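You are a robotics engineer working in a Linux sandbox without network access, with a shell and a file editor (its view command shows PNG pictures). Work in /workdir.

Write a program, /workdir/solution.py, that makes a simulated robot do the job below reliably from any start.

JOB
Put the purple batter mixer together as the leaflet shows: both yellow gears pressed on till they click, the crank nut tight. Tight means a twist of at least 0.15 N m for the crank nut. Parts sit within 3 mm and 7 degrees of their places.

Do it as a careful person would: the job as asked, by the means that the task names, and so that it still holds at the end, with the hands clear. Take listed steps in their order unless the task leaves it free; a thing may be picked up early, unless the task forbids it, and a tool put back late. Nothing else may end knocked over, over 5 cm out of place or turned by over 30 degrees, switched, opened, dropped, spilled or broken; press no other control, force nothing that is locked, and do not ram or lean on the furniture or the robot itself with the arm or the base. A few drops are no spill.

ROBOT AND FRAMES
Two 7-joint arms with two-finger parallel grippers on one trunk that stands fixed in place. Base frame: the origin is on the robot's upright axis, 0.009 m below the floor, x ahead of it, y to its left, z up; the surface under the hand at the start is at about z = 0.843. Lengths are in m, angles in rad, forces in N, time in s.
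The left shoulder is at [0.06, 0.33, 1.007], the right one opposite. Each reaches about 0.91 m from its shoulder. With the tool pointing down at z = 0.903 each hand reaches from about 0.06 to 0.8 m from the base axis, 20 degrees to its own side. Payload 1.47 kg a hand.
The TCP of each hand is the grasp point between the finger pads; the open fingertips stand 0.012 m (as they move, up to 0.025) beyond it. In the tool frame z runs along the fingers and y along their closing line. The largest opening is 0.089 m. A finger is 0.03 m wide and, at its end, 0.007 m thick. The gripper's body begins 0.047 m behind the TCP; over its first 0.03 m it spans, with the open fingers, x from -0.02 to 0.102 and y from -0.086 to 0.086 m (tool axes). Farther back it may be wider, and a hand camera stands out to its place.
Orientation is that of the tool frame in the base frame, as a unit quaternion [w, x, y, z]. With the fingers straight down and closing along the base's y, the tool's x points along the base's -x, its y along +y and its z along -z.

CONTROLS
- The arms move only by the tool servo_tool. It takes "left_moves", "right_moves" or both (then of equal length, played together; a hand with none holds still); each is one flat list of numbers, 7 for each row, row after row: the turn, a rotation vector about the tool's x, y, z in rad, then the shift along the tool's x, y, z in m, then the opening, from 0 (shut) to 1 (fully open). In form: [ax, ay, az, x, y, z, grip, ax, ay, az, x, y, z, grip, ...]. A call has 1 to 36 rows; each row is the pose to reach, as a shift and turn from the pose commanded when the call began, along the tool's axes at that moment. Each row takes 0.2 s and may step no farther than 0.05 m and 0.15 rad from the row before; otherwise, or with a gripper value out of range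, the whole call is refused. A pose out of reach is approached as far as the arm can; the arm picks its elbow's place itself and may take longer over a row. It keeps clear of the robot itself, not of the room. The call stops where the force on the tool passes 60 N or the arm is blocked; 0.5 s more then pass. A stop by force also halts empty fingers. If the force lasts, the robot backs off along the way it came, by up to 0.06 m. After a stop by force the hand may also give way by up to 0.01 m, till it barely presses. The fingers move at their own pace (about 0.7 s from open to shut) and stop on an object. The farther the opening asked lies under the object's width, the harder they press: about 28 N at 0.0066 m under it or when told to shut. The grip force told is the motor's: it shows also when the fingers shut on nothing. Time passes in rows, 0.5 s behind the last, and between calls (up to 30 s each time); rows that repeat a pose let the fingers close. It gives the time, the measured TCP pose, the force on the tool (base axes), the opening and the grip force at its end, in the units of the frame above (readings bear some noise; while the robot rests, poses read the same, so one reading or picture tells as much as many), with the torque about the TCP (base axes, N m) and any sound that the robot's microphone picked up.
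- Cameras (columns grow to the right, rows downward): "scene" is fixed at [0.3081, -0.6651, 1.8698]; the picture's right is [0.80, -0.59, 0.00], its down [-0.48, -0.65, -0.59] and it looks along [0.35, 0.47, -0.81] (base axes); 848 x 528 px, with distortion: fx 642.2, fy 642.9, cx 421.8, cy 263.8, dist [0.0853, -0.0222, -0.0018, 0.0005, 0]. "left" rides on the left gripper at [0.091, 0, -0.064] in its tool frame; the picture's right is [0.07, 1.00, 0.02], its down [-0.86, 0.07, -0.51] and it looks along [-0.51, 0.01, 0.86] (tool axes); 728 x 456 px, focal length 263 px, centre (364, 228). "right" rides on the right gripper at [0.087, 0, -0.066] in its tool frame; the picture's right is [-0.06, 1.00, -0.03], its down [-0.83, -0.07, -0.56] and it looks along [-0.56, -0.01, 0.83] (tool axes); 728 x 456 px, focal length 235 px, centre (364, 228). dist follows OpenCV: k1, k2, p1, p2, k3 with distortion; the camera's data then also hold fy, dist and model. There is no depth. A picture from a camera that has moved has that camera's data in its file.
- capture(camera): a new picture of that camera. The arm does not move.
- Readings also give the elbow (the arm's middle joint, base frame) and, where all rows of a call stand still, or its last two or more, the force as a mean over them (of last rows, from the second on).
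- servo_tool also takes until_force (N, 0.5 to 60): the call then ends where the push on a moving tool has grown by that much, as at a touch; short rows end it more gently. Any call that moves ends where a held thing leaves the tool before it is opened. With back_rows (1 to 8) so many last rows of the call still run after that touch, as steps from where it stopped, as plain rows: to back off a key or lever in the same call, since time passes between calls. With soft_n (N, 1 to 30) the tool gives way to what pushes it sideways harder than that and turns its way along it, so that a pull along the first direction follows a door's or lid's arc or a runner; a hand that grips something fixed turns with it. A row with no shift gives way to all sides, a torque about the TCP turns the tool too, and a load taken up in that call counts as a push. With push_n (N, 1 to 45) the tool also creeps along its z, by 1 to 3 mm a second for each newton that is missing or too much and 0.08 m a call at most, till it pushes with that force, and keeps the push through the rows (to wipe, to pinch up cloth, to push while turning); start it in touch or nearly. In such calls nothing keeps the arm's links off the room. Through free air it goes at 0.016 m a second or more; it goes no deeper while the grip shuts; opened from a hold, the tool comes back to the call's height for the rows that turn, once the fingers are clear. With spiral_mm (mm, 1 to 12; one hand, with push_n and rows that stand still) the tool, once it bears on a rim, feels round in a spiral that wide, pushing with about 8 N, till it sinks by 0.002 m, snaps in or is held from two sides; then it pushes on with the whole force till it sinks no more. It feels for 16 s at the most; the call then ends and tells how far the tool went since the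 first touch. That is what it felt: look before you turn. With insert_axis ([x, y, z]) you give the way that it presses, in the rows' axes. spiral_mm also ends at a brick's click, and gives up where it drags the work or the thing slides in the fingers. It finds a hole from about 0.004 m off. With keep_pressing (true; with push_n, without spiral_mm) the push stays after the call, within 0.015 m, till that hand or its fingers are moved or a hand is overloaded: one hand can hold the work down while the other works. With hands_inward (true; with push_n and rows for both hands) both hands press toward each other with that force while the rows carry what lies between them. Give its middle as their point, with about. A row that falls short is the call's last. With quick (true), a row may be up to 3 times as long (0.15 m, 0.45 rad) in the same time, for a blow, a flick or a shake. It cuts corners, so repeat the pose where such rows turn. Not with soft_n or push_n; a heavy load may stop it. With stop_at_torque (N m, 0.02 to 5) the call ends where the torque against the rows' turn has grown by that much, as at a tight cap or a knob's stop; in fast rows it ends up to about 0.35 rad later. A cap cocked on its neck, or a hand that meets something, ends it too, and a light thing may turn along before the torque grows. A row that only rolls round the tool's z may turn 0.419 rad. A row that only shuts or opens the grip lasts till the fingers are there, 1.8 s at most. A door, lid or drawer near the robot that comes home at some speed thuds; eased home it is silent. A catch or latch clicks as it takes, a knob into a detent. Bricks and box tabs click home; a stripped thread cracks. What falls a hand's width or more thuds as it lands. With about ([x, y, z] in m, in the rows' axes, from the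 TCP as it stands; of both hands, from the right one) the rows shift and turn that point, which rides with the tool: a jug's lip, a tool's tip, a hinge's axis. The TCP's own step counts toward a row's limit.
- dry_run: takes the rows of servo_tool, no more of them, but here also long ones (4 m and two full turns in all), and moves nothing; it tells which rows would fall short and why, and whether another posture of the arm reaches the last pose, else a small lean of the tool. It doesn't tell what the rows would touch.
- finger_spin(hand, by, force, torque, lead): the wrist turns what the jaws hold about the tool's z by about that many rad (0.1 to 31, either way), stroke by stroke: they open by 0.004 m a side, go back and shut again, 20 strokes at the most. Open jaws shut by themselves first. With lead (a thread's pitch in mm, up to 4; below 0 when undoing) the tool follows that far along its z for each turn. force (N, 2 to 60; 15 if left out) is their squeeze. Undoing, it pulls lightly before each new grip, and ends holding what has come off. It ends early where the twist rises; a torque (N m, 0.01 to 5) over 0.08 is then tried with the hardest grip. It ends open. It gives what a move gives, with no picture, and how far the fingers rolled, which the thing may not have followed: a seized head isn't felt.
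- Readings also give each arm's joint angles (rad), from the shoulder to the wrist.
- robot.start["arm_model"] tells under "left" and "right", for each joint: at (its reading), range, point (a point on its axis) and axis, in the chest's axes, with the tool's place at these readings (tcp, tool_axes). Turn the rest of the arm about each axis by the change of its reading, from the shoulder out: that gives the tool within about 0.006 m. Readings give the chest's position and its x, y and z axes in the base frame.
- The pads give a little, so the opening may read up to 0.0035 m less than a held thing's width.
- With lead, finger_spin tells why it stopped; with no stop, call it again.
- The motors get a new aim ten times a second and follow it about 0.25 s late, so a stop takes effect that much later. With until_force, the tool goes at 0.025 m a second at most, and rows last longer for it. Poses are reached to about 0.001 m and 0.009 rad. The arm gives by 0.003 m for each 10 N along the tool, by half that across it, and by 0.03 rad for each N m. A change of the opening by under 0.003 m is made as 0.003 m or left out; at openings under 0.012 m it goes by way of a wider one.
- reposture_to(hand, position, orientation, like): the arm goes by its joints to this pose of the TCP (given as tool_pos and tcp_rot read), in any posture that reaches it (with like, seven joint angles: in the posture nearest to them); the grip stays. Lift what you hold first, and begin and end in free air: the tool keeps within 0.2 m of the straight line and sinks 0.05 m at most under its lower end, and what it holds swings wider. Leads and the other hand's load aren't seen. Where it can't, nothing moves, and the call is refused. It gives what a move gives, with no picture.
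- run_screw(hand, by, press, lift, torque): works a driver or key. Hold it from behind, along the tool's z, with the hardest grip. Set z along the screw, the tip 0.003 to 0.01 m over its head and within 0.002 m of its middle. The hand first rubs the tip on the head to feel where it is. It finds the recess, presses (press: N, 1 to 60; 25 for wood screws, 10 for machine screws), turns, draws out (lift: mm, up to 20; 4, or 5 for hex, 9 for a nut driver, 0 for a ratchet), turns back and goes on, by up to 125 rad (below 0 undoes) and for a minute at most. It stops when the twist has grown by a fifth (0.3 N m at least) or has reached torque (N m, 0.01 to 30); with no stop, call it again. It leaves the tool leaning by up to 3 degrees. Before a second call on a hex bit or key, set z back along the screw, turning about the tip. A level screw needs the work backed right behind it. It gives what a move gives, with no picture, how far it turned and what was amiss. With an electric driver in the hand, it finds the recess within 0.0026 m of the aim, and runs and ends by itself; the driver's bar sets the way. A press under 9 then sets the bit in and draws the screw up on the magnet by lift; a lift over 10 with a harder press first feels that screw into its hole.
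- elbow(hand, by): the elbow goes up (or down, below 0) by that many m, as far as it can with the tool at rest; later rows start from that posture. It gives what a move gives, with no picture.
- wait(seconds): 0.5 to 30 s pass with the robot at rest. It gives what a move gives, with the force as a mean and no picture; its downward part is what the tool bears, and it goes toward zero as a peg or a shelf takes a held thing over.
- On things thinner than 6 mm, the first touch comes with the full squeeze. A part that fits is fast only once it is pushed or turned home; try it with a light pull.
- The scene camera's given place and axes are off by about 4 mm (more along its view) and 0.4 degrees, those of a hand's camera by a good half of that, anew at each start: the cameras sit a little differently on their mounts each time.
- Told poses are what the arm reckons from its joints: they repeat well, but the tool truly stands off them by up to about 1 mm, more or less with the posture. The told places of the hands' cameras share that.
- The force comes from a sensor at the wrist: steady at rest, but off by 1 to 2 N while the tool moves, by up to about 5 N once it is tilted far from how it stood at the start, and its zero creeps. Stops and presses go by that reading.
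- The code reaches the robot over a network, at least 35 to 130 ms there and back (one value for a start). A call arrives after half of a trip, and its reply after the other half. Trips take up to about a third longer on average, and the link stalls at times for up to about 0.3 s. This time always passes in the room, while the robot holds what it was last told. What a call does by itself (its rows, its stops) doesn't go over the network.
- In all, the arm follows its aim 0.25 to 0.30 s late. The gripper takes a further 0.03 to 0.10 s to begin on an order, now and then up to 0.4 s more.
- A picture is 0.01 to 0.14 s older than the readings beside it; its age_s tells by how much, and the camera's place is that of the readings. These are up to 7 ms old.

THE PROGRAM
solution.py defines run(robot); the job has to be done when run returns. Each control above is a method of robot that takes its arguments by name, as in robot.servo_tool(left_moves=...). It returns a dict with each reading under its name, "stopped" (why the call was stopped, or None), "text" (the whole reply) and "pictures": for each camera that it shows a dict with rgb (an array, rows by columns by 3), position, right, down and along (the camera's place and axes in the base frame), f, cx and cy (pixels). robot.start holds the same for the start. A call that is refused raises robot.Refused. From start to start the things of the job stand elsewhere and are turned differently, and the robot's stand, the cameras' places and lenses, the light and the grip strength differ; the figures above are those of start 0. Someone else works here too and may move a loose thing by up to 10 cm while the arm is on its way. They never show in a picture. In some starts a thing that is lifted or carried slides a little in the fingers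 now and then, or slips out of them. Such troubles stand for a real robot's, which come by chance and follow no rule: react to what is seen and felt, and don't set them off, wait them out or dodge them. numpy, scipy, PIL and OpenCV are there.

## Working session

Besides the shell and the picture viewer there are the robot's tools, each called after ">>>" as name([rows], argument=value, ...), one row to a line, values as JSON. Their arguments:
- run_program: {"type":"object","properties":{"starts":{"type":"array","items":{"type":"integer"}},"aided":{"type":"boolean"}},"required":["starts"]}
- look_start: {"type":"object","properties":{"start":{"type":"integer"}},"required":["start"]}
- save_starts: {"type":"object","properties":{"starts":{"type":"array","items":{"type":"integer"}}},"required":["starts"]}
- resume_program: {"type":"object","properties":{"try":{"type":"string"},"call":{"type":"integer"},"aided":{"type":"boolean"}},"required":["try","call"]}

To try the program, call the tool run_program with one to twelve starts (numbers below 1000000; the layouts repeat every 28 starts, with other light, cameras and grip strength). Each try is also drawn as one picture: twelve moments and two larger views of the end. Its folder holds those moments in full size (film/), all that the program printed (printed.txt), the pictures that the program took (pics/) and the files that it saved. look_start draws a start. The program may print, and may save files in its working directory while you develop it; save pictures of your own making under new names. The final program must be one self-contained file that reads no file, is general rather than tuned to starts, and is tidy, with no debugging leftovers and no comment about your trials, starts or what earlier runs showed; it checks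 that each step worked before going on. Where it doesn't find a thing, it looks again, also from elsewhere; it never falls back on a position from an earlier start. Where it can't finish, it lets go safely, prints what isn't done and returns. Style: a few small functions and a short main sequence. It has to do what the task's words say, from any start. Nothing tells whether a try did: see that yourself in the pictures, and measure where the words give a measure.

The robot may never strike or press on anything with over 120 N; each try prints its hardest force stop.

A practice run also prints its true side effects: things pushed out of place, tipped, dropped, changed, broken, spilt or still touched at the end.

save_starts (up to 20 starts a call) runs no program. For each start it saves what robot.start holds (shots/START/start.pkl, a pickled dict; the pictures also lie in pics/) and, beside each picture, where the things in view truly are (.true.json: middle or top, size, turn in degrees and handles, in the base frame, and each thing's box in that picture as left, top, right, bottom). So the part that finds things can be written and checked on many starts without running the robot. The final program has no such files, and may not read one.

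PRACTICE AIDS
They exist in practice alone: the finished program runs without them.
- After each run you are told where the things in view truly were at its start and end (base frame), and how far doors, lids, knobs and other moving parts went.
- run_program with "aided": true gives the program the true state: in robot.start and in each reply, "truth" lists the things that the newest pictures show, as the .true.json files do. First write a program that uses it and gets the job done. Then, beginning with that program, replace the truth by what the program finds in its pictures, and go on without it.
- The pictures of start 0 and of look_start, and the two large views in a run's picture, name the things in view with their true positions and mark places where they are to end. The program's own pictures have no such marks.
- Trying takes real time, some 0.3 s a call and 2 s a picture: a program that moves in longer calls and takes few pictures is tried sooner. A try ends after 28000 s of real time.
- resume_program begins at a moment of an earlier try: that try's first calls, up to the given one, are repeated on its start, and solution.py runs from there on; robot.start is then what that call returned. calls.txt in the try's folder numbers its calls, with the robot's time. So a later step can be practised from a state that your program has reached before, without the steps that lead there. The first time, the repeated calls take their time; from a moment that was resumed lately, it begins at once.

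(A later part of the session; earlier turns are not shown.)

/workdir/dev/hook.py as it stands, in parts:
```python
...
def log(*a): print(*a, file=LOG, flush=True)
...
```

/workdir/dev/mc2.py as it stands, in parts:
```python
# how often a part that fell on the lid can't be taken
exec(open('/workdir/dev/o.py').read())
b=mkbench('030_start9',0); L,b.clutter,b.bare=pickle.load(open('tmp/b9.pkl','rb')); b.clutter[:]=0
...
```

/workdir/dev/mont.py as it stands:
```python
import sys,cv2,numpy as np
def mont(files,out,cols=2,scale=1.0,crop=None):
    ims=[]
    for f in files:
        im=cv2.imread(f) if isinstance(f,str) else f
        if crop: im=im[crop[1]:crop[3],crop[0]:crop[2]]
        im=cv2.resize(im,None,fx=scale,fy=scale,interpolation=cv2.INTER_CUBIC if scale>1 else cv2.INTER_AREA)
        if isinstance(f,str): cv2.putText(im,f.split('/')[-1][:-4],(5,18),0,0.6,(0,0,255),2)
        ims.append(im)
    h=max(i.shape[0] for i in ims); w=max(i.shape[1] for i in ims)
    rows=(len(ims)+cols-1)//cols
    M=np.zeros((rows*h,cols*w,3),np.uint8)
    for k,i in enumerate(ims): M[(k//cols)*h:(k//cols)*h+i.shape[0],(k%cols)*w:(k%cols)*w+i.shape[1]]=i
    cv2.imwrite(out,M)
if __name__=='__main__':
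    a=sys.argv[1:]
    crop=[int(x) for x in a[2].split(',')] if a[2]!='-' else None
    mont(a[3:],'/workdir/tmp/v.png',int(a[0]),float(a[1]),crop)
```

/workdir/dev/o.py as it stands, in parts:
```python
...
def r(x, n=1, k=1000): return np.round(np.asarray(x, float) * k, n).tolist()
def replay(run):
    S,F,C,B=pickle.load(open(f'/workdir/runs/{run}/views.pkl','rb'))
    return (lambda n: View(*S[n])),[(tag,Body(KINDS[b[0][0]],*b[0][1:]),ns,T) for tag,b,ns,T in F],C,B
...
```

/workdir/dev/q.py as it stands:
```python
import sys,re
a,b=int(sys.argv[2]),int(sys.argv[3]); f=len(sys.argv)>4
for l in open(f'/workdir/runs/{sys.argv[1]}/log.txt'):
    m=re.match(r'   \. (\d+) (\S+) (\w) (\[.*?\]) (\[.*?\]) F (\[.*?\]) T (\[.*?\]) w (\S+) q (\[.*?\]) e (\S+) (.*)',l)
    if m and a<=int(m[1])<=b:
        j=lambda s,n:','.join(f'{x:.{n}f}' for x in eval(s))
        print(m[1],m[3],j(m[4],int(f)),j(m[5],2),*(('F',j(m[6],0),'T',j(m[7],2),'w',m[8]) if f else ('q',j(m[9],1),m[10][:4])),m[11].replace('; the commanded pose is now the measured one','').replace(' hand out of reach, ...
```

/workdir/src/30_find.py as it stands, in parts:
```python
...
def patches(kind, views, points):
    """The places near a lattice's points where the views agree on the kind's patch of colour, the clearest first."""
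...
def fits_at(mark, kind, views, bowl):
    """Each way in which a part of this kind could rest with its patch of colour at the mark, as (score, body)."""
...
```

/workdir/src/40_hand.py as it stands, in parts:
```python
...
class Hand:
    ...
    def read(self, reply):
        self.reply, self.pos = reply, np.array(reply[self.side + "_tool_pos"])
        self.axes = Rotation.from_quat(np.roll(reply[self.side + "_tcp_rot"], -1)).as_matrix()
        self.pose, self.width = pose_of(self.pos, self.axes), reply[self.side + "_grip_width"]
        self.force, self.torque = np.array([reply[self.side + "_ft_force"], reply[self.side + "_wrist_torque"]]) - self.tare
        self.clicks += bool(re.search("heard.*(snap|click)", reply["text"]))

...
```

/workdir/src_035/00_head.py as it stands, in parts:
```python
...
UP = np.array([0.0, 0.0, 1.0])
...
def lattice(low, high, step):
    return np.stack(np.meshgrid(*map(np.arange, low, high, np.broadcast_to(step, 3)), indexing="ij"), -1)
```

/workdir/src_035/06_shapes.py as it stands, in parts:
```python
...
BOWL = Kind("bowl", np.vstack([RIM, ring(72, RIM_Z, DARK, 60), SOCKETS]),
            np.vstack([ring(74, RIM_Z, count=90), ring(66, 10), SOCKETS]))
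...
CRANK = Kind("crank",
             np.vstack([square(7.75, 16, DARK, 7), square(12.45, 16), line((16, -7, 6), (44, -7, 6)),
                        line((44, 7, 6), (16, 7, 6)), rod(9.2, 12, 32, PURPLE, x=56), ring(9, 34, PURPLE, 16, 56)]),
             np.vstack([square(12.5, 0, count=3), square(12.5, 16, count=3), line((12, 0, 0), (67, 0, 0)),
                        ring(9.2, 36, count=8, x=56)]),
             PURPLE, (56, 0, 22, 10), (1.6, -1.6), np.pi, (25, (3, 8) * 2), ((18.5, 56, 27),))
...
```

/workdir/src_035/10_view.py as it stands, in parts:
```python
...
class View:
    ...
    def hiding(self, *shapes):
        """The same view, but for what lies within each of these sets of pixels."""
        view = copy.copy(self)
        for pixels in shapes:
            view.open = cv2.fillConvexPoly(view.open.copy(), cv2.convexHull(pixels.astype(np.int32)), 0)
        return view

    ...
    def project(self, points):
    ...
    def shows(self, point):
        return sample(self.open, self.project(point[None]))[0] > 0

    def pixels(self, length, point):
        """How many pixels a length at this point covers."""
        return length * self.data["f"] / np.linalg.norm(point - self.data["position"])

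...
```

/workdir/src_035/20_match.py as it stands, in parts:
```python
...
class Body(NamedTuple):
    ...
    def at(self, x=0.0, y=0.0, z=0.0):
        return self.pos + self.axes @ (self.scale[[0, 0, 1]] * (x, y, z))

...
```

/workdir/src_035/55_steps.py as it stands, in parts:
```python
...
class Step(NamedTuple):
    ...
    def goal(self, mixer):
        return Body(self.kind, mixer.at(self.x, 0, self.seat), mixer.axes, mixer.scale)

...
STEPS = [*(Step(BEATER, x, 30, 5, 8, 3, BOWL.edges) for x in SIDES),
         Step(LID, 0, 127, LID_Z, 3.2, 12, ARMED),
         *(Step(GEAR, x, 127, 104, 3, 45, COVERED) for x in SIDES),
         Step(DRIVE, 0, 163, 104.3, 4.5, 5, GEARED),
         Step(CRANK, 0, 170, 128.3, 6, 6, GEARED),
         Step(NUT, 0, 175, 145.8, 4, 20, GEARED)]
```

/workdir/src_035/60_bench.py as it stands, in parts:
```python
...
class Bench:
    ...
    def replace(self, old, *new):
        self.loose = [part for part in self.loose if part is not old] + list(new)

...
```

View /workdir/tmp/v.png

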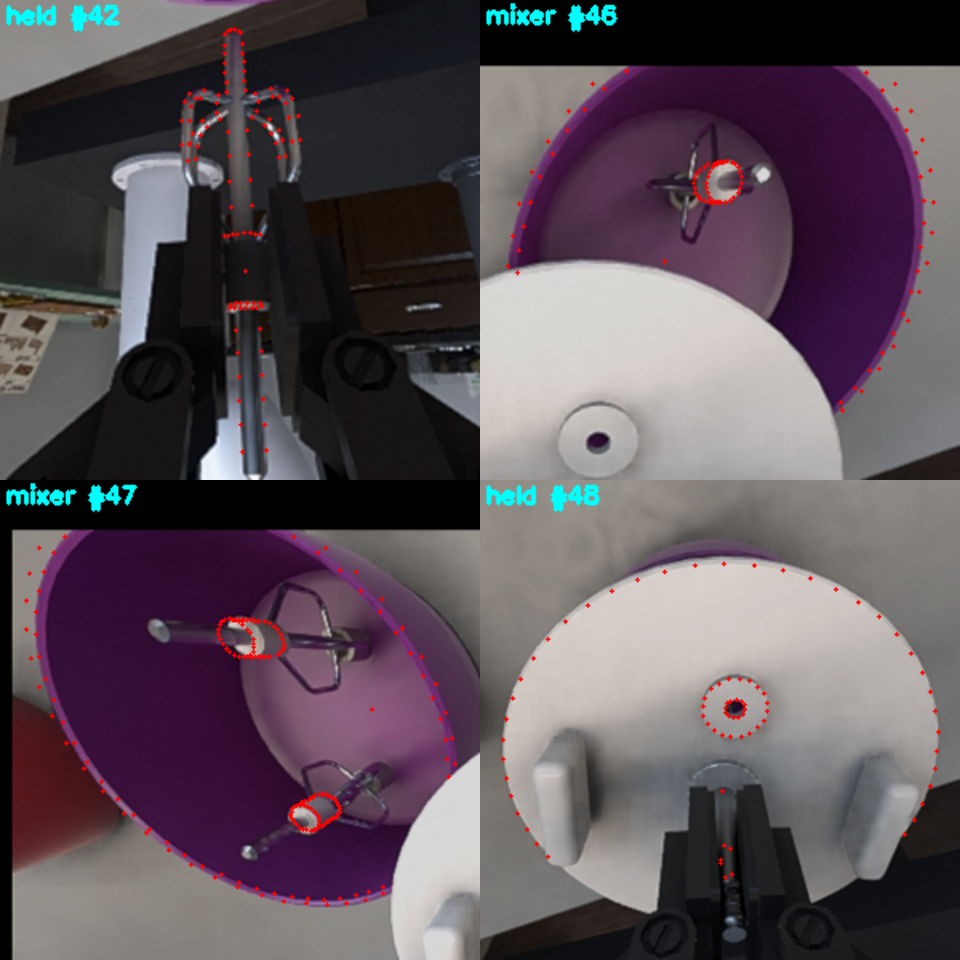

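```bash
cd /workdir; python3 dev/q.py 036_start104 233 247 f | cut -c1-110; grep -E '^(mixer|held|part|stock (beater|drive))' runs/036_start104/log.txt | sed -E 's/\[([0-9]+), [0-9, ]*\]/#\1/' | cut -c1-150 | sed -n '7,40p'
```

```text
233 r 376.3,-39.5,763.5 -0.53,-0.76,-0.01 F 0,1,-0 T -0.02,0.03,0.02 w 12.0 
234 r 376.0,-38.9,751.8 -0.53,-0.76,-0.01 F 0,1,0 T -0.03,-0.01,0.01 w 12.0 ["stopped in row 10 (right hand): 
235 r 376.6,-39.2,763.2 -0.53,-0.76,-0.01 F -0,1,-1 T 0.00,0.03,0.00 w 12.0 
236 r 376.1,-39.0,751.2 -0.53,-0.76,-0.01 F -0,1,0 T -0.04,0.03,0.01 w 12.0 ["stopped in row 10 (right hand): 
237 r 376.4,-39.2,751.1 -0.52,-0.76,-0.01 F -2,1,3 T -0.07,0.04,0.03 w 12.0 
238 r 376.4,-39.2,751.1 -0.53,-0.76,-0.01 F -0,1,0 T -0.04,0.00,0.01 w 12.0 
239 r 377.0,-39.2,750.8 -0.52,-0.76,-0.01 F -1,1,2 T -0.11,-0.02,0.03 w 12.0 
240 r 377.1,-39.2,750.9 -0.52,-0.76,-0.01 F -0,1,0 T -0.06,-0.03,0.01 w 12.0 
241 r 377.7,-40.1,749.6 -0.52,-0.76,-0.00 F -0,-2,4 T -0.17,-0.23,-0.09 w 12.0 
242 r 377.6,-39.8,749.7 -0.52,-0.76,-0.00 F 1,-1,0 T -0.18,-0.13,0.04 w 12.0 
243 r 377.0,-39.9,748.3 -0.53,-0.76,-0.01 F 0,-0,1 T -0.17,-0.07,0.02 w 12.0 
244 r 377.2,-40.1,748.5 -0.52,-0.76,-0.01 F 0,0,1 T -0.16,-0.07,0.03 w 12.0 
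245 r 376.5,-39.0,748.4 -0.52,-0.76,-0.01 F -0,1,0 T -0.04,-0.01,0.01 w 25.6 
246 r 376.9,-39.7,808.6 -0.52,-0.76,-0.01 F 0,1,0 T -0.05,0.00,0.03 w 25.6 
247 r 364.5,-51.0,974.3 -0.52,-0.76,-0.00 F -0,1,-0 T -0.03,0.02,0.01 w 25.6 
part #25 beater at [580.0, 251.0, 667.0] yaw -98 tilt 101 moved [0.6, -1.4, -2.4] 0.54
mixer #28 bowl at [386.0, -47.0, 699.0] yaw -30 tilt 0 moved 0.8 skew 0.0 0.94
held 30 beater at [414.0, -62.0, 816.0] yaw 105 tilt 0 slid [-0.5, 0.0, -0.6] [1.0, -0.6, 1.0] 0.47
part #31 beater at [725.0, 100.0, 667.0] yaw 112 tilt 101 moved [-1.1, 0.6, 1.3] 0.55
part #34 beater at [429.0, 314.0, 667.0] yaw -0 tilt 101 moved [0.8, 1.7, -0.5] 0.52
mixer #37 bowl at [386.0, -45.0, 699.0] yaw -30 tilt 0 moved 1.3 skew 0.0 0.88
held 39 beater at [358.0, -31.0, 843.0] yaw -75 tilt 0 slid [0.3, 0.4, 0.3] [3.1, 0.4, 3.2] 0.62
mixer #40 bowl at [380.0, -57.0, 699.0] yaw -33 tilt 0 moved 13.2 skew 0.0 0.57
stock beater at [360.0, -31.0, 714.0] yaw 13 tilt 0 0.53
stock drive gear at [682.0, -45.0, 673.0] yaw -132 tilt 0 0.46
part #56 beater at [359.0, -31.0, 713.0] yaw 15 tilt 0 moved [-0.6, 0.4, -1.0] 0.65
mixer #59 bowl at [380.0, -57.0, 699.0] yaw -36 tilt 0 moved 0.7 skew 0.0 0.66
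held 61 beater at [352.0, -39.0, 843.0] yaw 11 tilt 0 slid [-0.1, -0.2, -0.5] [0.2, -1.4, 13.1] 0.50
part #62 lid at [596.0, -287.0, 687.0] yaw 94 tilt 0 moved [1.3, 0.8, -1.4] 0.58
mixer #65 bowl at [379.0, -57.0, 700.0] yaw -49 tilt 0 moved 1.2 skew 0.0 0.40
held 67 lid at [380.0, -58.0, 820.0] yaw 145 tilt 0 slid [0.3, 0.6, -0.5] [0.1, -0.5, -23.8] 0.54
part #68 small gear at [690.0, 149.0, 663.0] yaw 169 tilt 0 moved [-1.0, 1.2, 0.3] 0.72
mixer #71 bowl at [380.0, -57.0, 700.0] yaw -50 tilt 0 moved 0.7 skew -0.5 0.61
held 73 small gear at [401.0, -82.0, 831.0] yaw 161 tilt 0 slid [-0.0, -0.5, -0.5] [-0.0, 0.1, -4.0] 0.40
part #74 small gear at [688.0, -172.0, 663.0] yaw -14 tilt 0 moved [0.3, 0.6, -0.6] 0.70
mixer #77 bowl at [379.0, -58.0, 700.0] yaw -51 tilt 0 moved 1.3 skew -1.4 0.59
held 79 small gear at [359.0, -32.0, 831.0] yaw 85 tilt 0 slid [-0.0, -0.1, 0.0] [0.0, 0.2, 5.0] 0.41
part #80 drive gear at [682.0, -45.0, 673.0] yaw -133 tilt 0 moved [-0.1, 0.3, -0.1] 0.56
mixer #83 bowl at [379.0, -58.0, 699.0] yaw -50 tilt 0 moved 0.4 skew -0.5 0.84
held 85 drive gear at [379.0, -57.0, 840.0] yaw 39 tilt 0 slid [0.0, -0.4, 0.2] [-0.0, 0.2, -0.3] 0.39
mixer #86 bowl at [379.0, -58.0, 699.0] yaw -49 tilt 0 moved 0.9 skew 0.0 0.70
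stock drive gear at [545.0, -76.0, 673.0] yaw -158 tilt 0 0.46
part #102 drive gear at [546.0, -74.0, 673.0] yaw -157 tilt 0 moved [0.4, 2.0, -0.6] 0.61
mixer #105 bowl at [379.0, -57.0, 699.0] yaw -49 tilt 0 moved 1.1 skew 0.1 0.78
held 107 drive gear at [379.0, -59.0, 839.0] yaw -49 tilt 0 slid [0.0, 0.2, 0.8] [-0.0, -0.0, 1.2] 0.36
part #108 crank at [439.0, 117.0, 671.0] yaw -65 tilt 0 moved [-0.6, 1.9, -0.1] 0.60
mixer #111 bowl at [378.0, -59.0, 699.0] yaw -49 tilt 0 moved 1.4 skew 0.2 0.75
held 113 crank at [396.0, -77.0, 838.0] yaw -49 tilt 0 slid [0.0, -0.6, -0.4] [0.0, -0.4, 3.5] 0.63
part #114 crank nut at [749.0, 283.0, 661.0] yaw 108 tilt 0 moved [-0.2, 1.3, 0.3] 0.79
```

```bash
cd /workdir && python3 dev/q.py 036_start104 519 548 f | cut -c1-100; cat dev/o.py
```

```text
519 r 681.5,-44.8,741.9 2.40,0.00,0.00 F 1,0,0 T -0.01,0.11,0.00 w 31.6 
520 r 681.6,-44.8,741.9 2.40,0.00,0.00 F 1,0,0 T -0.01,0.10,-0.01 w 31.6 
521 r 682.0,-44.6,732.4 2.40,-0.00,0.00 F 1,0,0 T 0.00,0.08,0.00 w 31.6 
522 r 681.9,-44.7,703.2 2.40,0.00,0.00 F 0,0,0 T -0.03,0.08,0.00 w 31.6 
523 r 682.0,-44.7,703.5 2.40,0.00,0.00 F 1,0,0 T -0.01,0.10,-0.01 w 14.9 
524 r 681.3,-45.1,743.6 2.40,0.00,0.00 F 0,0,-0 T -0.03,0.08,0.00 w 14.9 
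525 r 659.1,-55.3,880.3 2.40,0.00,0.00 F 0,0,-0 T -0.04,0.07,0.00 w 14.9 
526 r 372.4,6.5,881.2 -0.88,0.01,-0.00 F 0,0,-0 T -0.01,0.07,0.00 w 14.9 
527 r 381.9,17.3,880.3 -0.88,0.01,-0.00 F 0,0,-0 T -0.02,0.08,0.00 w 14.9 
528 r 381.8,17.3,880.7 -0.88,0.01,-0.00 F 0,0,-0 T -0.03,0.07,-0.01 w 14.9 
530 r 382.2,17.2,900.0 -0.88,0.01,-0.00 F 1,0,0 T -0.04,0.10,0.00 w 14.9 
531 r 304.8,-27.3,901.0 -0.88,-0.00,0.00 F 0,0,-0 T -0.01,0.08,0.00 w 14.9 
532 r 305.2,-26.9,900.9 -0.88,-0.00,0.00 F 1,0,-0 T -0.01,0.11,-0.01 w 14.9 
534 r 378.6,-57.6,901.0 -0.88,-0.00,0.00 F 0,0,-0 T -0.05,0.07,0.00 w 14.9 
535 r 378.3,-57.6,870.8 -0.88,-0.00,0.00 F 0,0,-0 T -0.02,0.08,0.01 w 14.9 
536 r 378.3,-57.6,871.1 -0.88,-0.00,0.00 F 0,0,0 T -0.03,0.07,0.00 w 14.9 
538 r 378.3,-57.6,871.0 -0.86,-0.00,0.00 F 0,0,0 T -0.01,0.08,0.00 w 14.9 
539 r 378.3,-57.7,859.9 -0.86,-0.00,0.00 F 1,0,0 T -0.01,0.10,0.00 w 14.9 
540 r 378.3,-57.9,852.4 -0.86,-0.00,0.00 F 0,0,0 T -0.02,0.07,0.00 w 14.9 ["stopped in row 7 (right 
541 r 379.3,-58.6,859.8 -0.86,-0.00,0.00 F 0,0,0 T -0.04,0.07,-0.01 w 14.9 
542 r 379.1,-57.9,852.1 -0.86,-0.00,0.00 F 0,0,-0 T -0.02,0.05,-0.01 w 14.9 ["stopped in row 7 (righ
543 r 378.1,-56.9,860.2 -0.86,-0.00,0.00 F 0,0,-0 T -0.05,0.08,0.00 w 14.9 
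544 r 378.7,-56.5,852.7 -0.86,-0.00,0.00 F 0,-0,0 T -0.01,0.06,0.00 w 14.9 ["stopped in row 7 (right
545 r 377.2,-56.3,859.7 -0.86,-0.00,0.00 F 0,0,0 T 0.00,0.07,0.00 w 14.9 
546 r 377.9,-56.8,853.2 -0.86,-0.00,0.00 F 1,-0,0 T 0.00,0.08,0.00 w 14.9 ["stopped in row 7 (right 
547 r 376.4,-57.7,859.4 -0.86,-0.00,0.00 F 1,0,0 T -0.04,0.09,-0.01 w 14.9 
548 r 376.9,-57.4,852.6 -0.86,0.00,0.00 F 1,0,0 T -0.01,0.02,0.00 w 14.9 ["stopped in row 7 (right h
# offline replay helpers
import sys; sys.path[:0]=['/workdir/dev']
exec(open('/workdir/dev/h.py').read())
for f in sorted(glob.glob('/workdir/src/*.py')): exec(open(f).read())
KINDS={k.name:k for k in (BOWL,BEATER,LID,GEAR,DRIVE,CRANK,NUT)}
NAMES={'beater':'wire beater','lid':'mixer lid','small gear':'small gear','drive gear':'drive gear','crank':'mixer crank','crank nut':'crank nut','bowl':'mixer bowl'}
MID={'beater':(0,0,59),'lid':(0,0,35),'small gear':(0,0,10),'drive gear':(0,0,20),'crank':(27.4,0,18),'crank nut':(0,0,8),'bowl':(0,0,47.5)}
def r(x, n=1, k=1000): return np.round(np.asarray(x, float) * k, n).tolist()
def replay(run):
    S,F,C,B=pickle.load(open(f'/workdir/runs/{run}/views.pkl','rb'))
    return (lambda n: View(*S[n])),[(tag,Body(KINDS[b[0][0]],*b[0][1:]),ns,T) for tag,b,ns,T in F],C,B
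def err(b,T):
    c=b.at(*MID[b.kind.name]); ts=[t for t in T if t['name']==NAMES[b.kind.name]]
    if not ts: return np.full(3,np.nan),np.nan
    t=min(ts,key=lambda t:np.linalg.norm(c-t['centre'])); return c-t['centre'],np.degrees(b.tilt)-t['tilt']
class FakeRobot:
    def __init__(s,n): s.start=pickle.load(open(f'/workdir/shots/{n%28}/start.pkl','rb'))
def mkbench(run,ndone,first=None,mi=-1):
    Vn,F,C,B=replay(run); b=Bench(FakeRobot(int(run.split('start')[1]))); b.mixer=[f for f in F if f[0]=='mixer'][mi][1]._replace(kind=BOWL)
    b.table=b.mixer.pos[2]; b.done=STEPS[:ndone]; b.clutter,b.bare=C,B
    if first is not None: b.take_stock([Vn(n) for n in range(first,first+12)])
    return b
```

```bash
cd /workdir && python3 dev/mont.py 3 1.35 - runs/036_start104/fits/0{37,59,60,65,66,56}.png; python3 dev/q.py 036_start104 356 367 f | cut -c1-100
```

```text
356 l 353.4,-38.2,772.1 -0.88,0.00,0.01 F -0,-0,0 T 0.06,-0.09,0.01 w 11.6 
357 l 353.7,-38.1,766.8 -0.88,0.00,0.01 F -0,0,1 T 0.01,-0.07,0.01 w 11.6 ["stopped in row 6 (left h
358 l 354.2,-37.5,771.9 -0.88,0.00,0.01 F -1,-0,0 T 0.02,-0.13,0.00 w 11.6 
359 l 354.9,-37.6,766.7 -0.88,0.00,0.01 F -1,-0,1 T 0.05,-0.11,-0.01 w 11.6 ["stopped in row 6 (left
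360 l 353.5,-36.4,772.6 -0.88,0.00,0.01 F -1,-0,0 T 0.03,-0.09,0.00 w 11.6 
361 l 354.2,-36.3,766.8 -0.88,0.00,0.01 F -0,0,1 T 0.03,-0.08,0.00 w 11.6 ["stopped in row 7 (left h
362 l 352.2,-36.5,772.6 -0.88,0.00,0.01 F -1,0,0 T -0.02,-0.12,0.00 w 11.6 
363 l 352.5,-36.6,766.6 -0.88,0.00,0.01 F -1,-0,1 T 0.06,-0.07,0.00 w 11.6 ["stopped in row 6 (left 
364 l 351.4,-37.4,771.9 -0.88,0.00,0.01 F -0,-0,0 T 0.01,-0.06,0.00 w 11.6 
365 l 352.3,-38.3,747.8 -0.88,0.00,0.01 F -1,-0,1 T 0.03,-0.10,0.00 w 11.6 ["stopped in row 19 (left
366 l 351.4,-37.6,747.8 -0.88,0.00,0.01 F -1,-0,1 T 0.04,-0.07,0.00 w 11.6 
367 l 351.6,-37.9,747.8 -0.88,0.00,0.01 F -1,-0,1 T 0.03,-0.08,0.00 w 11.6 
```

View /workdir/tmp/v.png

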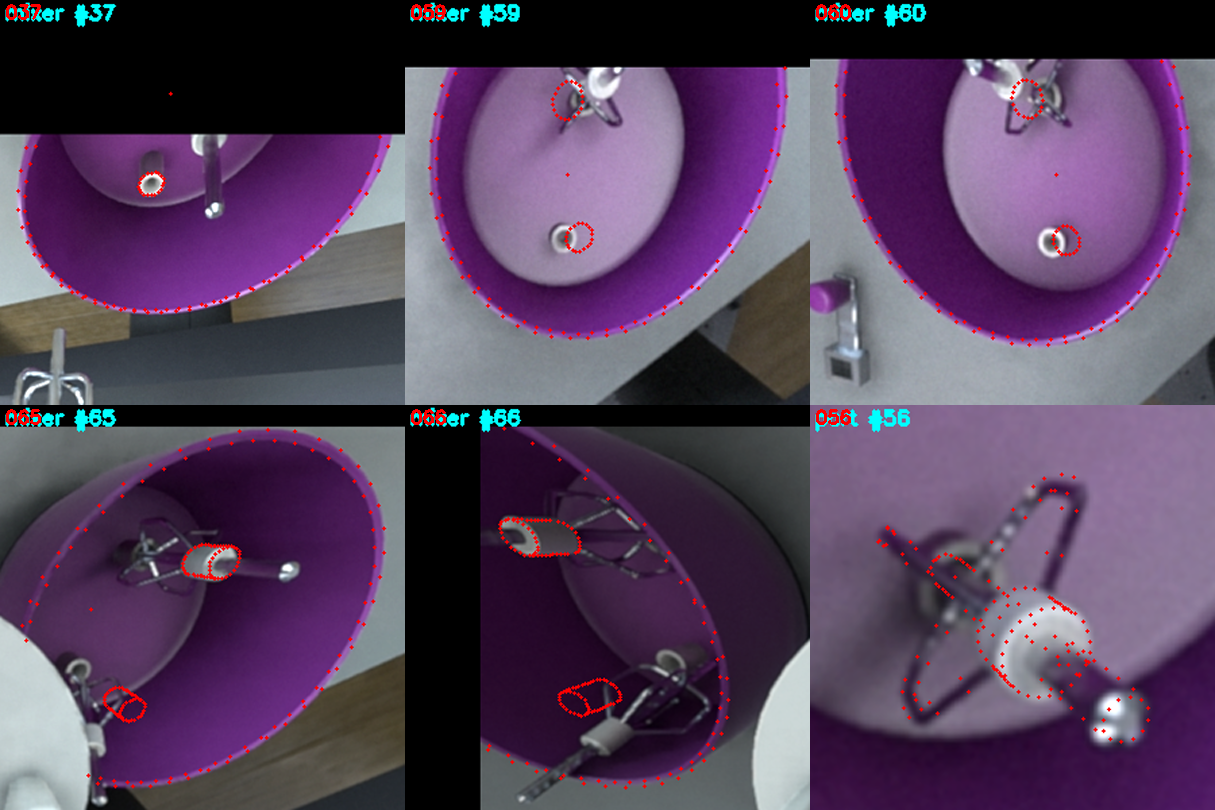

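```bash
cd /workdir; python3 dev/q.py 036_start104 549 572 f | grep stopped | cut -c1-75; python3 dev/q.py 036_start104 684 692 f | cut -c1-80; echo; python3 dev/q.py 036_start112 252 265 f | cut -c1-80; grep -E '^(mixer|held)' runs/036_start112/log.txt | sed -E 's/\[([0-9]+), [0-9, ]*\]/#\1/' | cut -c1-130 | sed -n '3,8p'; python3 - <<'E'
import re,glob
# number of probes per insertion
for f in sorted(glob.glob('/workdir/runs/03[2356]_*/log.txt')):
    out=[];n=0
    for l in open(f):
        if l.startswith('held'): n=0;k=l.split()[2][:2]
        if 'changed by as much' in l: n+=1
        if l.startswith('lower') and n>1: out.append(f'{k}{n}')
    print(f.split('/')[-2][4:].replace('start',''),*out,end=' | ')
E
```

```text
550 r 378.0,-58.7,852.5 -0.86,-0.00,0.00 F 1,1,-0 T 0.02,0.03,0.00 w 14.9 [
552 r 378.5,-58.6,852.1 -0.86,-0.00,0.00 F 1,1,-0 T 0.00,0.09,0.01 w 14.9 [
554 r 381.2,-58.0,854.1 -0.86,-0.00,0.00 F 0,0,0 T -0.01,0.07,0.00 w 14.9 [
556 r 380.6,-56.0,854.1 -0.86,-0.00,0.00 F 0,0,0 T -0.06,0.08,0.00 w 14.9 [
558 r 379.2,-55.7,853.8 -0.86,-0.00,0.00 F 0,0,0 T -0.04,0.06,-0.01 w 14.9 
560 r 377.5,-55.2,854.4 -0.86,-0.00,0.00 F 0,0,-0 T -0.06,0.06,-0.01 w 14.9
562 r 376.3,-56.3,854.2 -0.86,-0.00,0.00 F 0,0,1 T -0.04,0.07,-0.01 w 14.9 
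564 r 375.1,-57.2,854.1 -0.86,-0.00,0.00 F 0,0,1 T -0.04,0.05,0.00 w 14.9 [
566 r 375.9,-59.4,854.0 -0.86,-0.00,0.00 F 0,0,1 T -0.05,0.05,-0.01 w 14.9 
568 r 377.6,-60.5,854.2 -0.87,0.00,-0.00 F 0,0,0 T -0.08,0.06,-0.01 w 14.9 
570 r 379.5,-60.4,854.3 -0.87,0.00,-0.00 F 0,0,0 T -0.04,0.07,-0.01 w 14.9 
572 r 380.6,-59.2,854.1 -0.87,0.00,-0.00 F 0,0,0 T -0.05,0.09,-0.01 w 14.9 
684 l 378.3,-59.4,870.4 0.71,0.00,0.00 F -0,0,0 T -0.01,-0.01,0.00 w 14.9 
685 l 378.2,-59.5,870.6 0.71,0.00,-0.00 F -0,-0,0 T 0.01,-0.02,0.00 w 14.9 
687 l 378.3,-57.8,870.2 0.71,0.00,0.00 F -0,0,0 T 0.00,-0.04,0.00 w 14.9 
688 l 378.8,-57.7,859.6 0.71,0.00,0.00 F -0,0,0 T 0.00,-0.04,0.00 w 14.9 
689 l 378.1,-57.7,829.3 0.71,0.00,-0.00 F -0,0,0 T 0.00,-0.04,0.00 w 14.9 
690 l 378.5,-58.3,803.3 0.71,0.00,-0.00 F -0,-0,1 T 0.04,-0.05,0.00 w 14.9 ["sto
691 l 378.6,-58.4,803.3 0.71,0.00,-0.00 F -2,2,4 T 0.07,-0.03,0.01 w 14.9 
692 l 378.6,-58.4,803.3 0.71,0.00,-0.00 F -0,0,0 T 0.01,-0.04,0.00 w 14.9 

253 r 537.7,-92.1,1035.3 1.16,0.01,0.04 F 0,-0,-1 T 0.03,0.05,-0.01 w 8.0 
254 r 537.8,-92.9,1022.9 1.16,0.01,0.04 F 0,-0,-1 T 0.02,0.00,0.00 w 8.0 
255 r 538.7,-93.1,990.6 1.16,0.01,0.03 F -0,0,0 T 0.01,0.01,-0.01 w 8.0 ["stoppe
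256 r 538.9,-91.9,988.3 1.16,0.00,0.02 F -2,-0,11 T -0.64,-0.22,-0.12 w 8.0 
257 r 538.4,-93.1,990.1 1.16,0.01,0.04 F 0,1,1 T -0.06,-0.06,0.02 w 8.0 
258 r 538.3,-92.7,988.6 1.16,0.00,0.02 F -2,0,11 T -0.37,-0.37,-0.05 w 8.0 
259 r 538.5,-92.8,990.4 1.16,0.01,0.04 F 1,0,1 T 0.00,-0.08,0.02 w 8.0 
260 r 537.8,-92.5,988.2 1.16,0.00,0.02 F -2,1,12 T -0.40,-0.37,-0.05 w 8.0 
261 r 538.5,-93.2,990.3 1.16,0.01,0.04 F 0,0,1 T -0.01,-0.11,0.02 w 8.0 
262 r 538.0,-92.5,988.2 1.16,0.00,0.02 F -0,1,10 T -0.37,-0.42,-0.02 w 8.0 
263 r 538.6,-93.0,990.3 1.16,0.00,0.04 F 0,0,1 T -0.02,-0.10,0.03 w 8.0 
264 r 538.6,-93.0,990.4 1.16,0.00,0.04 F 0,-0,0 T 0.02,0.00,-0.01 w 22.4 
265 r 538.5,-93.5,1050.0 1.16,0.00,0.04 F 0,-0,0 T 0.01,0.00,0.00 w 22.4 
mixer #34 bowl at [537.0, -92.0, 890.0] yaw 82 tilt 0 moved 0.5 skew 0.0 0.90
held 36 beater at [511.0, -108.0, 1039.0] yaw -10 tilt 0 slid [-0.2, -0.2, 0.7] [-6.8, -0.2, 26.1] 0.47
mixer #43 bowl at [537.0, -91.0, 890.0] yaw 82 tilt 0 moved 0.9 skew 0.0 0.82
held 45 lid at [536.0, -91.0, 1016.0] yaw 81 tilt 0 slid [0.3, -1.3, -0.8] [-0.1, 1.4, 13.4] 0.73
mixer #68 bowl at [538.0, -92.0, 891.0] yaw 82 tilt 0 moved 2.0 skew -0.4 0.68
held 70 small gear at [541.0, -54.0, 1028.0] yaw 81 tilt 0 slid [-0.1, -0.8, -1.7] [-0.2, 0.1, 21.9] 0.33
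11 | 3 be3 be4 | 4 | 5 be4 be14 | 7 | 9 be4 | 13 | 17 be3 | 18 | 19 be6 be2 | 22 | 23 | 26 | 27 dr4 | 100 be2 | 101 be4 | 102 be5 | 103 sm3 dr4 | 104 be2 be5 | 105 | 106 | 107 sm3 | 108 be4 | 109 | 110 | 111 be4 | 112 | 113 | 
```

```bash
cd /workdir && ls runs/036_start112/fits | tr '\n' ' '; python3 dev/mont.py 3 1.35 - runs/036_start104/fits/0{83,84,85}.png runs/036_start112/fits/0{43,44,45}.png
```

```text
025.png 026.png 027.png 028.png 029.png 030.png 031.png 032.png 033.png 034.png 035.png 036.png 037.png 038.png 039.png 040.png 041.png 042.png 043.png 044.png 045.png 062.png 063.png 064.png 065.png 066.png 067.png 068.png 069.png 070.png 071.png 072.png 073.png 074.png 075.png 076.png 090.png 091.png 092.png 093.png 094.png 095.png 096.png 097.png 098.png 099.png 100.png 101.png 102.png 103.png 104.png 105.png 106.png 107.png 108.png 109.png 110.png 111.png 112.png 113.png 114.png 115.png 116.png 117.png 118.png 119.png 120.png 121.png 122.png 123.png 124.png 125.png 
```

View /workdir/tmp/v.png

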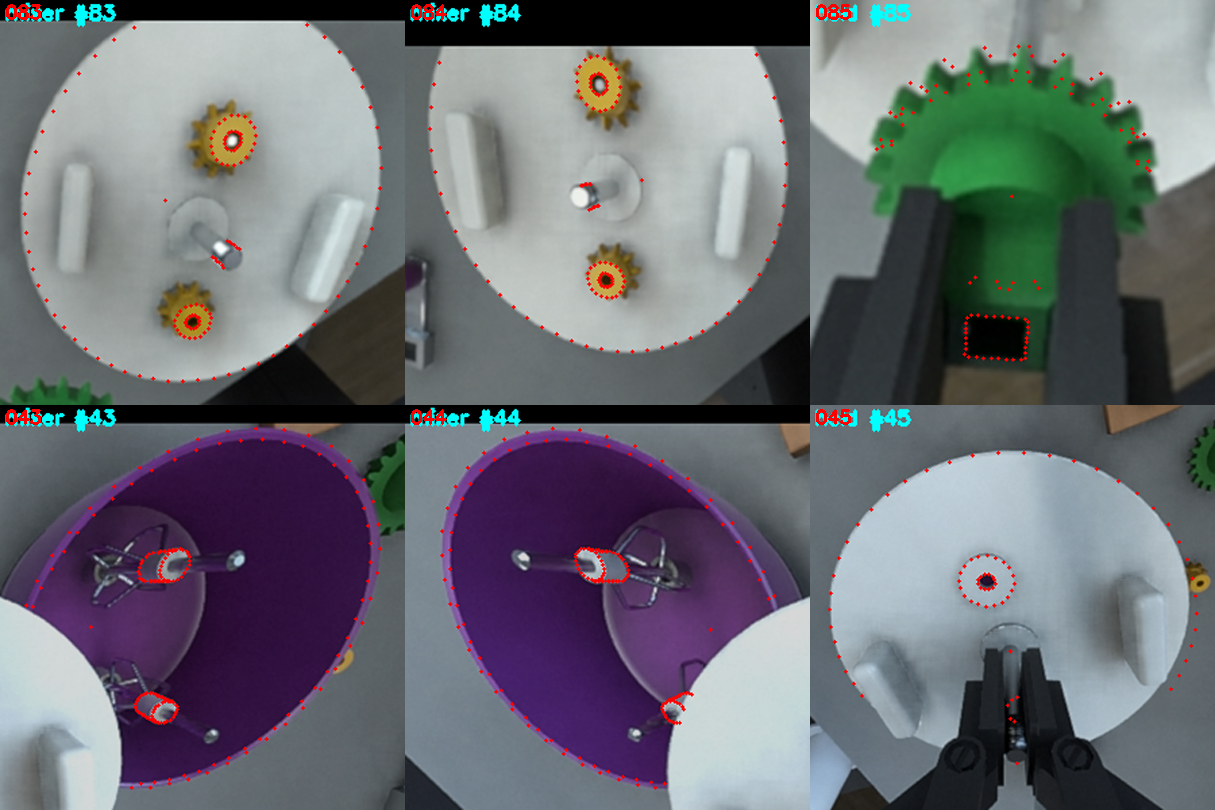

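```bash
cd /workdir && grep -E '^(plan|part|stock beater|TROU)' runs/036_start107/log.txt | sed -E 's/\[([0-9]+), [0-9, ]*\]/#\1/' | cut -c1-150 | sed -n '3,22p'; python3 dev/q.py 036_start107 324 334 f | cut -c1-110; echo; grep -E '^(plan.*crank [0-9]|part.*crank at|stock crank at|TROU)' runs/036_start110/log.txt | sed -E 's/\[([0-9]+), [0-9, ]*\]/#\1/' | cut -c1-150; ls runs/036_start107/film
```

```text
stock beater at [652.0, 249.0, 858.0] yaw 128 tilt 0 0.73
stock beater at [772.0, -113.0, 859.0] yaw -112 tilt 0 0.68
plan 107 beater 0.3 left [0.65, 0.25, 0.89, 1.18, 0.0, 0.0] 
part #25 beater at [653.0, 249.0, 858.0] yaw 129 tilt 0 moved [0.5, -0.7, -0.6] 0.61
TROUBLE 130 the part slipped out of the fingers
stock beater at [772.0, -112.0, 859.0] yaw -112 tilt 0 0.62
plan 197 beater 1.5 right [0.76, -0.11, 0.9, 5.89, 0.85, 0.0] 
part #44 beater at [773.0, -113.0, 858.0] yaw -114 tilt 0 moved [0.7, -0.3, -1.7] 0.62
TROUBLE 236 the beater isn't to be seen
stock beater at [574.0, 283.0, 823.0] yaw -163 tilt 80 0.43
plan 300 beater 5.7 left [0.59, 0.26, 0.84, 2.07, 0.6, 0.0] 
part #66 beater at [558.0, 311.0, 814.0] yaw -158 tilt 102 moved [-29.7, 52.4, -14.6] 0.56
plan 316 beater 19.3 left [0.57, 0.29, 0.83, 2.16, 0.8, 0.0] [0.67, -0.1, 0.83, -1.61, 0.8, 0.0]
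part #69 beater at [558.0, 311.0, 814.0] yaw -160 tilt 102 moved [0.2, -0.0, -0.1] 0.55
plan 340 beater 3.1 right [0.66, -0.16, 0.83, 1.53, 1.0, 0.0] 
part #72 beater at [666.0, -127.0, 814.0] yaw -11 tilt 102 moved [1.3, 0.9, -0.4] 0.72
plan 385 lid 0.2 right [0.56, -0.43, 0.86, 5.11, 0.0, 0.0] 
part #78 lid at [565.0, -427.0, 835.0] yaw 118 tilt 0 moved [0.1, 0.5, -0.9] 0.73
plan 425 small gear 0.7 left [0.65, 0.37, 0.84, 1.57, 0.0, 0.0] 
part #84 small gear at [655.0, 373.0, 810.0] yaw -135 tilt 0 moved [-0.0, -1.1, -0.8] 0.70
324 l 572.5,290.0,900.0 2.16,0.80,0.00 F 0,0,-0 T 0.03,0.03,0.04 w 14.1 
325 l 572.6,290.9,890.6 2.16,0.80,0.00 F 0,0,-0 T -0.01,0.07,0.09 w 14.1 
326 l 572.6,290.9,890.7 2.16,0.80,0.00 F 0,0,-0 T 0.01,0.06,0.07 w 14.1 
328 l 572.7,290.8,890.7 2.16,0.80,0.00 F 1,0,-0 T 0.02,0.07,0.08 w 50.9 
329 l 570.6,289.6,890.5 2.12,0.80,0.01 F 0,0,-0 T 0.01,0.04,0.06 w 50.9 
330 l 571.4,289.3,880.4 2.12,0.80,0.01 F 0,0,-0 T 0.04,0.05,0.05 w 50.9 
331 l 571.7,289.4,834.2 2.12,0.80,0.01 F 0,0,-0 T 0.06,0.04,0.03 w 50.9 
332 l 571.7,289.4,834.3 2.12,0.80,0.01 F 0,0,-0 T 0.06,0.04,0.04 w 33.3 
333 l 571.9,289.6,874.5 2.12,0.80,0.01 F 0,0,-0 T 0.01,0.05,0.07 w 33.3 
334 l 565.2,288.7,1099.0 2.12,0.80,0.01 F 0,0,-1 T 0.04,0.05,0.04 w 33.3 

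stock crank at [784.0, -64.0, 824.0] yaw 131 tilt 0 0.81
stock crank at [784.0, -66.0, 824.0] yaw 132 tilt 0 0.80
plan 368 crank 7.2 right [0.8, -0.09, 0.84, 7.01, 0.85, 0.0] [0.42, 0.1, 0.84, 0.1, 0.85, -0.0]
part #61 crank at [785.0, -66.0, 824.0] yaw 131 tilt 0 moved [0.2, 0.1, -0.1] 0.69
TROUBLE 391 the part slipped out of the fingers
TROUBLE 447 the crank isn't to be seen
stock crank at [846.0, 116.0, 820.0] yaw 79 tilt 0 0.33
plan 513 crank 16.9 left [0.83, 0.09, 0.84, 6.09, 0.85, 0.0] [0.61, -0.21, 0.84, -0.19, 0.85, 0.0]
part #96 crank at [858.0, 176.0, 822.0] yaw -70 tilt 85 moved [12.8, -0.3, -1.2] 0.34
plan 529 crank 7.7 left [0.85, 0.14, 0.84, 0.35, 1.0, 0.0] [0.47, 0.1, 0.86, 1.6, -0.4, -0.0]
part #99 crank at [852.0, 42.0, 812.0] yaw 101 tilt 99 moved [-22.4, -74.6, -7.4] 0.55
TROUBLE 540 no hand can get at the crank
stock crank at [846.0, 115.0, 820.0] yaw 79 tilt 0 0.34
plan 617 crank 15.3 left [0.84, 0.09, 0.84, 6.1, 0.65, 0.0] [0.34, -0.09, 0.84, -0.19, 0.65, -0.0]
part #118 crank at [852.0, 165.0, 821.0] yaw -78 tilt 94 moved [3.3, -11.8, -2.9] 0.46
plan 634 crank 4.5 left [0.84, 0.13, 0.84, 0.22, 0.8, 0.0] [0.43, 0.14, 0.86, -2.3, -0.6, 0.0]
part #121 crank at [851.0, 179.0, 824.0] yaw -77 tilt 92 moved [-0.7, 14.8, 6.6] 0.45
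plan 651 crank 12.2 left [0.84, 0.15, 0.84, 0.24, 0.8, 0.0] [0.46, 0.14, 0.86, -2.27, -0.6, 0.0]
part #124 crank at [854.0, 168.0, 828.0] yaw -80 tilt 95 moved [0.5, -11.3, 6.3] 0.46
plan 668 crank 11.8 left [0.84, 0.13, 0.85, 0.19, 0.8, 0.0] [0.36, -0.04, 0.86, -2.95, -0.6, 0.0]
part #127 crank at [857.0, 167.0, 831.0] yaw -80 tilt 99 moved [3.3, 0.5, 5.4] 0.43
TROUBLE 686 the fingers didn't get the crank
stock crank at [862.0, 174.0, 823.0] yaw -90 tilt 0 0.39
plan 751 crank 19.1 left [0.85, 0.2, 0.84, 0.0, 0.85, 0.0] [0.44, 0.14, 0.84, -1.26, 0.85, 0.0]
part #146 crank at [883.0, 173.0, 805.0] yaw 47 tilt 91 moved [25.0, 29.8, 8.5] 0.39
plan 768 crank 27.7 left [0.89, 0.17, 0.85, 5.86, 1.16, 0.0] [0.71, 0.12, 0.89, -1.68, 1.16, -0.0]
part #149 crank at [811.0, 60.0, 821.0] yaw 43 tilt 89 moved [-50.8, -94.8, -13.2] 0.75
plan 782 crank 36.8 left [0.83, 0.08, 0.84, 5.46, 0.8, 0.0] [0.39, 0.08, 0.84, -1.45, 0.8, -0.0]
part #152 crank at [810.0, 58.0, 820.0] yaw 42 tilt 92 moved [-1.0, -1.8, -3.2] 0.77
plan 811 crank 0.7 left [0.39, 0.07, 0.84, 4.83, -0.6, 0.0] [0.38, -0.19, 0.86, -2.7, 0.8, -0.0]
part #155 crank at [354.0, 81.0, 818.0] yaw 8 tilt 88 moved [-1.7, 0.9, -3.6] 0.44
plan 837 crank 2.0 right [0.34, -0.14, 0.84, 0.35, 0.12, 0.0] 
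part #158 crank at [347.0, -164.0, 824.0] yaw -72 tilt 0 moved [0.1, 2.2, 1.4] 0.67
00_0s.png
01_48s.png
02_93s.png
03_157s.png
04_234s.png
05_392s.png
06_562s.png
07_821s.png
08_962s.png
09_1197s.png
10_1402s.png
11_1639s.png
```

```bash
cd /workdir && cat > tmp/u.py <<'E'
exec(open('/workdir/dev/o.py').read())
from mont import mont
Vn,F,C,B=replay('036_start110')
ms=[f for f in F if f[0]=='mixer' and len(f[2])>10]
for tag,bowl,ns,_ in ms:
    V=[Vn(n) for n in ns]; bowl=bowl._replace(kind=BOWL)
    known=[bowl]+[s.goal(bowl) for s in STEPS[:6]]
    pts=lattice((0.22,-.7,0.008),(1.02,.7,0.18),(0.006,0.006,0.01))+bowl.pos[2]*UP
    pk=[v.hiding(*(v.project(b.bulk) for b in known)) for v in V]
    print(ns[0],'table',r(bowl.pos[2]))
    for k,m in enumerate(itertools.islice(patches(CRANK,pk,pts),30)):
        fs=list(fits_at(m,CRANK,V,bowl)); s,b=max(fs,key=lambda f:f[0]) if fs else (0,None)
        if s>.3 or np.linalg.norm(m[:2]-(.82,.06))<.05: print('  ',k,r(m,0),'%.2f'%s, b and r(b.at(27.4,0,18),0), b and round(np.degrees(b.tilt)))
p=np.array([.82,.08,.82]); V=sorted((v for v in V if v.shows(p)),key=lambda v:-v.pixels(1,p))[:4]
ims=[]
for v in V:
    c=v.project(p[None])[0]; k=3.0
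    ims.append(cv2.warpAffine(v.data['rgb'][:,:,::-1],np.array([[k,0,225-k*c[0]],[0,k,170-k*c[1]]]),(450,340),flags=cv2.INTER_CUBIC))
mont(ims,'tmp/v.png',2)
E
python3 tmp/u.py
```

```text
Traceback (most recent call last):
  File "/workdir/tmp/u.py", line 14, in <module>
    p=np.array([.82,.08,.82]); V=sorted((v for v in V if v.shows(p)),key=lambda v:-v.pixels(1,p))[:4]
                                                    ^
NameError: name 'V' is not defined. Did you mean: 'Vn'?
```

View /workdir/tmp/v.png

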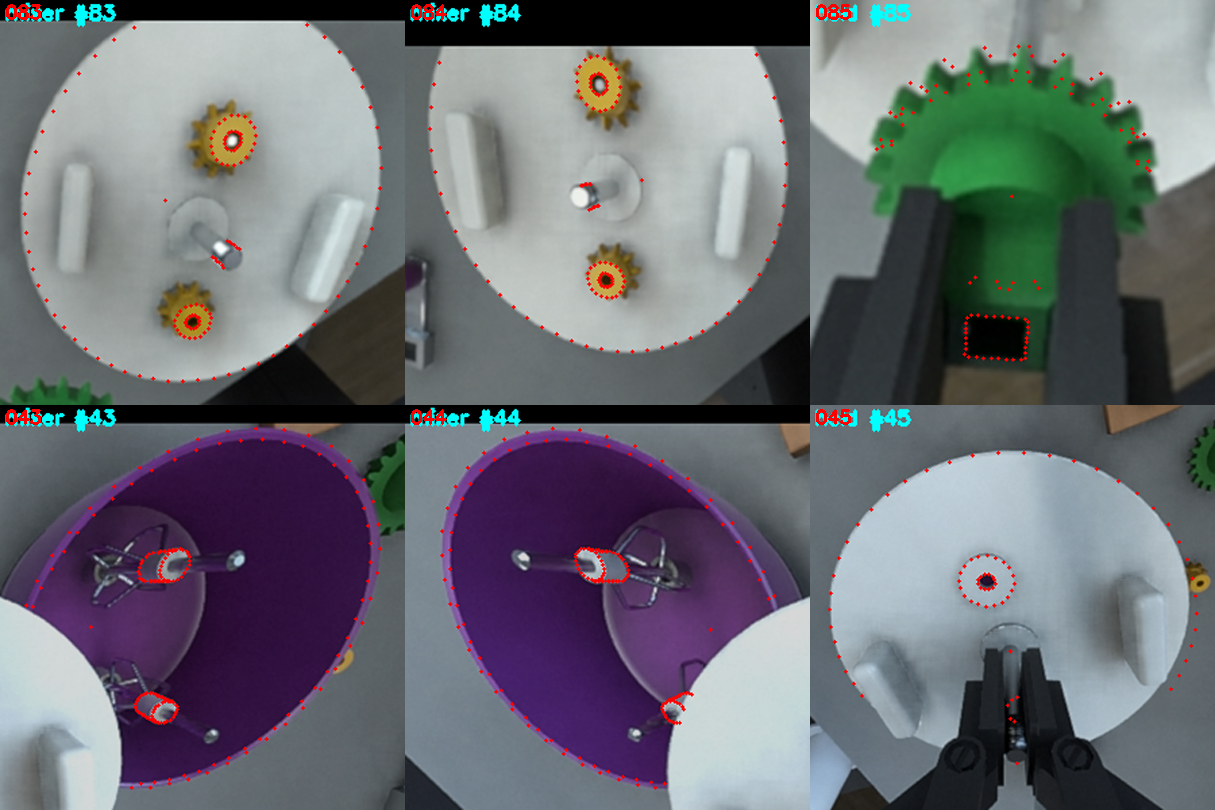

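```bash
cd /workdir && grep '^mixer' runs/036_start110/log.txt | awk '{ if (length($0)>130) print substr($0,1,14)}' | tr '\n' ' '; sed -i "s/^ms=.*/ms=[(f[0],f[1],list(range(f[2][0],f[2][0]+16)),0) for f in F if f[0]=='mixer' and f[2][0] in (64,80,102,130)]/" tmp/u.py; python3 tmp/u.py
```

```text
mixer [64, 65, mixer [80, 81, mixer [102, 10 mixer [130, 13 64 table 806.7
   1 [836.0, 74.0, 819.0] 0.28 [845.0, 48.0, 820.0] 84
   5 [857.0, 145.0, 829.0] 0.32 [846.0, 117.0, 820.0] 0
   13 [815.0, 28.0, 891.0] 0.12 [833.0, 36.0, 885.0] 0
   22 [892.0, -103.0, 853.0] 0.30 [908.0, -83.0, 876.0] 95
   27 [662.0, 451.0, 930.0] 0.31 [684.0, 477.0, 924.0] 93
80 table 806.8
   1 [836.0, 74.0, 819.0] 0.26 [846.0, 40.0, 820.0] 84
   4 [857.0, 145.0, 829.0] 0.33 [846.0, 116.0, 820.0] 0
102 table 806.6
   1 [836.0, 74.0, 819.0] 0.28 [846.0, 49.0, 819.0] 83
   3 [857.0, 145.0, 828.0] 0.34 [846.0, 115.0, 820.0] 0
   14 [819.0, 107.0, 955.0] 0.07 [801.0, 128.0, 949.0] 0
   22 [801.0, 31.0, 920.0] 0.09 [831.0, 41.0, 916.0] 0
130 table 806.8
   1 [836.0, 74.0, 819.0] 0.30 [849.0, 101.0, 818.0] 92
   5 [865.0, 147.0, 829.0] 0.38 [862.0, 174.0, 823.0] 0
   16 [820.0, 32.0, 891.0] 0.13 [850.0, 40.0, 894.0] 90
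   18 [593.0, 487.0, 967.0] 0.32 [614.0, 484.0, 958.0] 92
```

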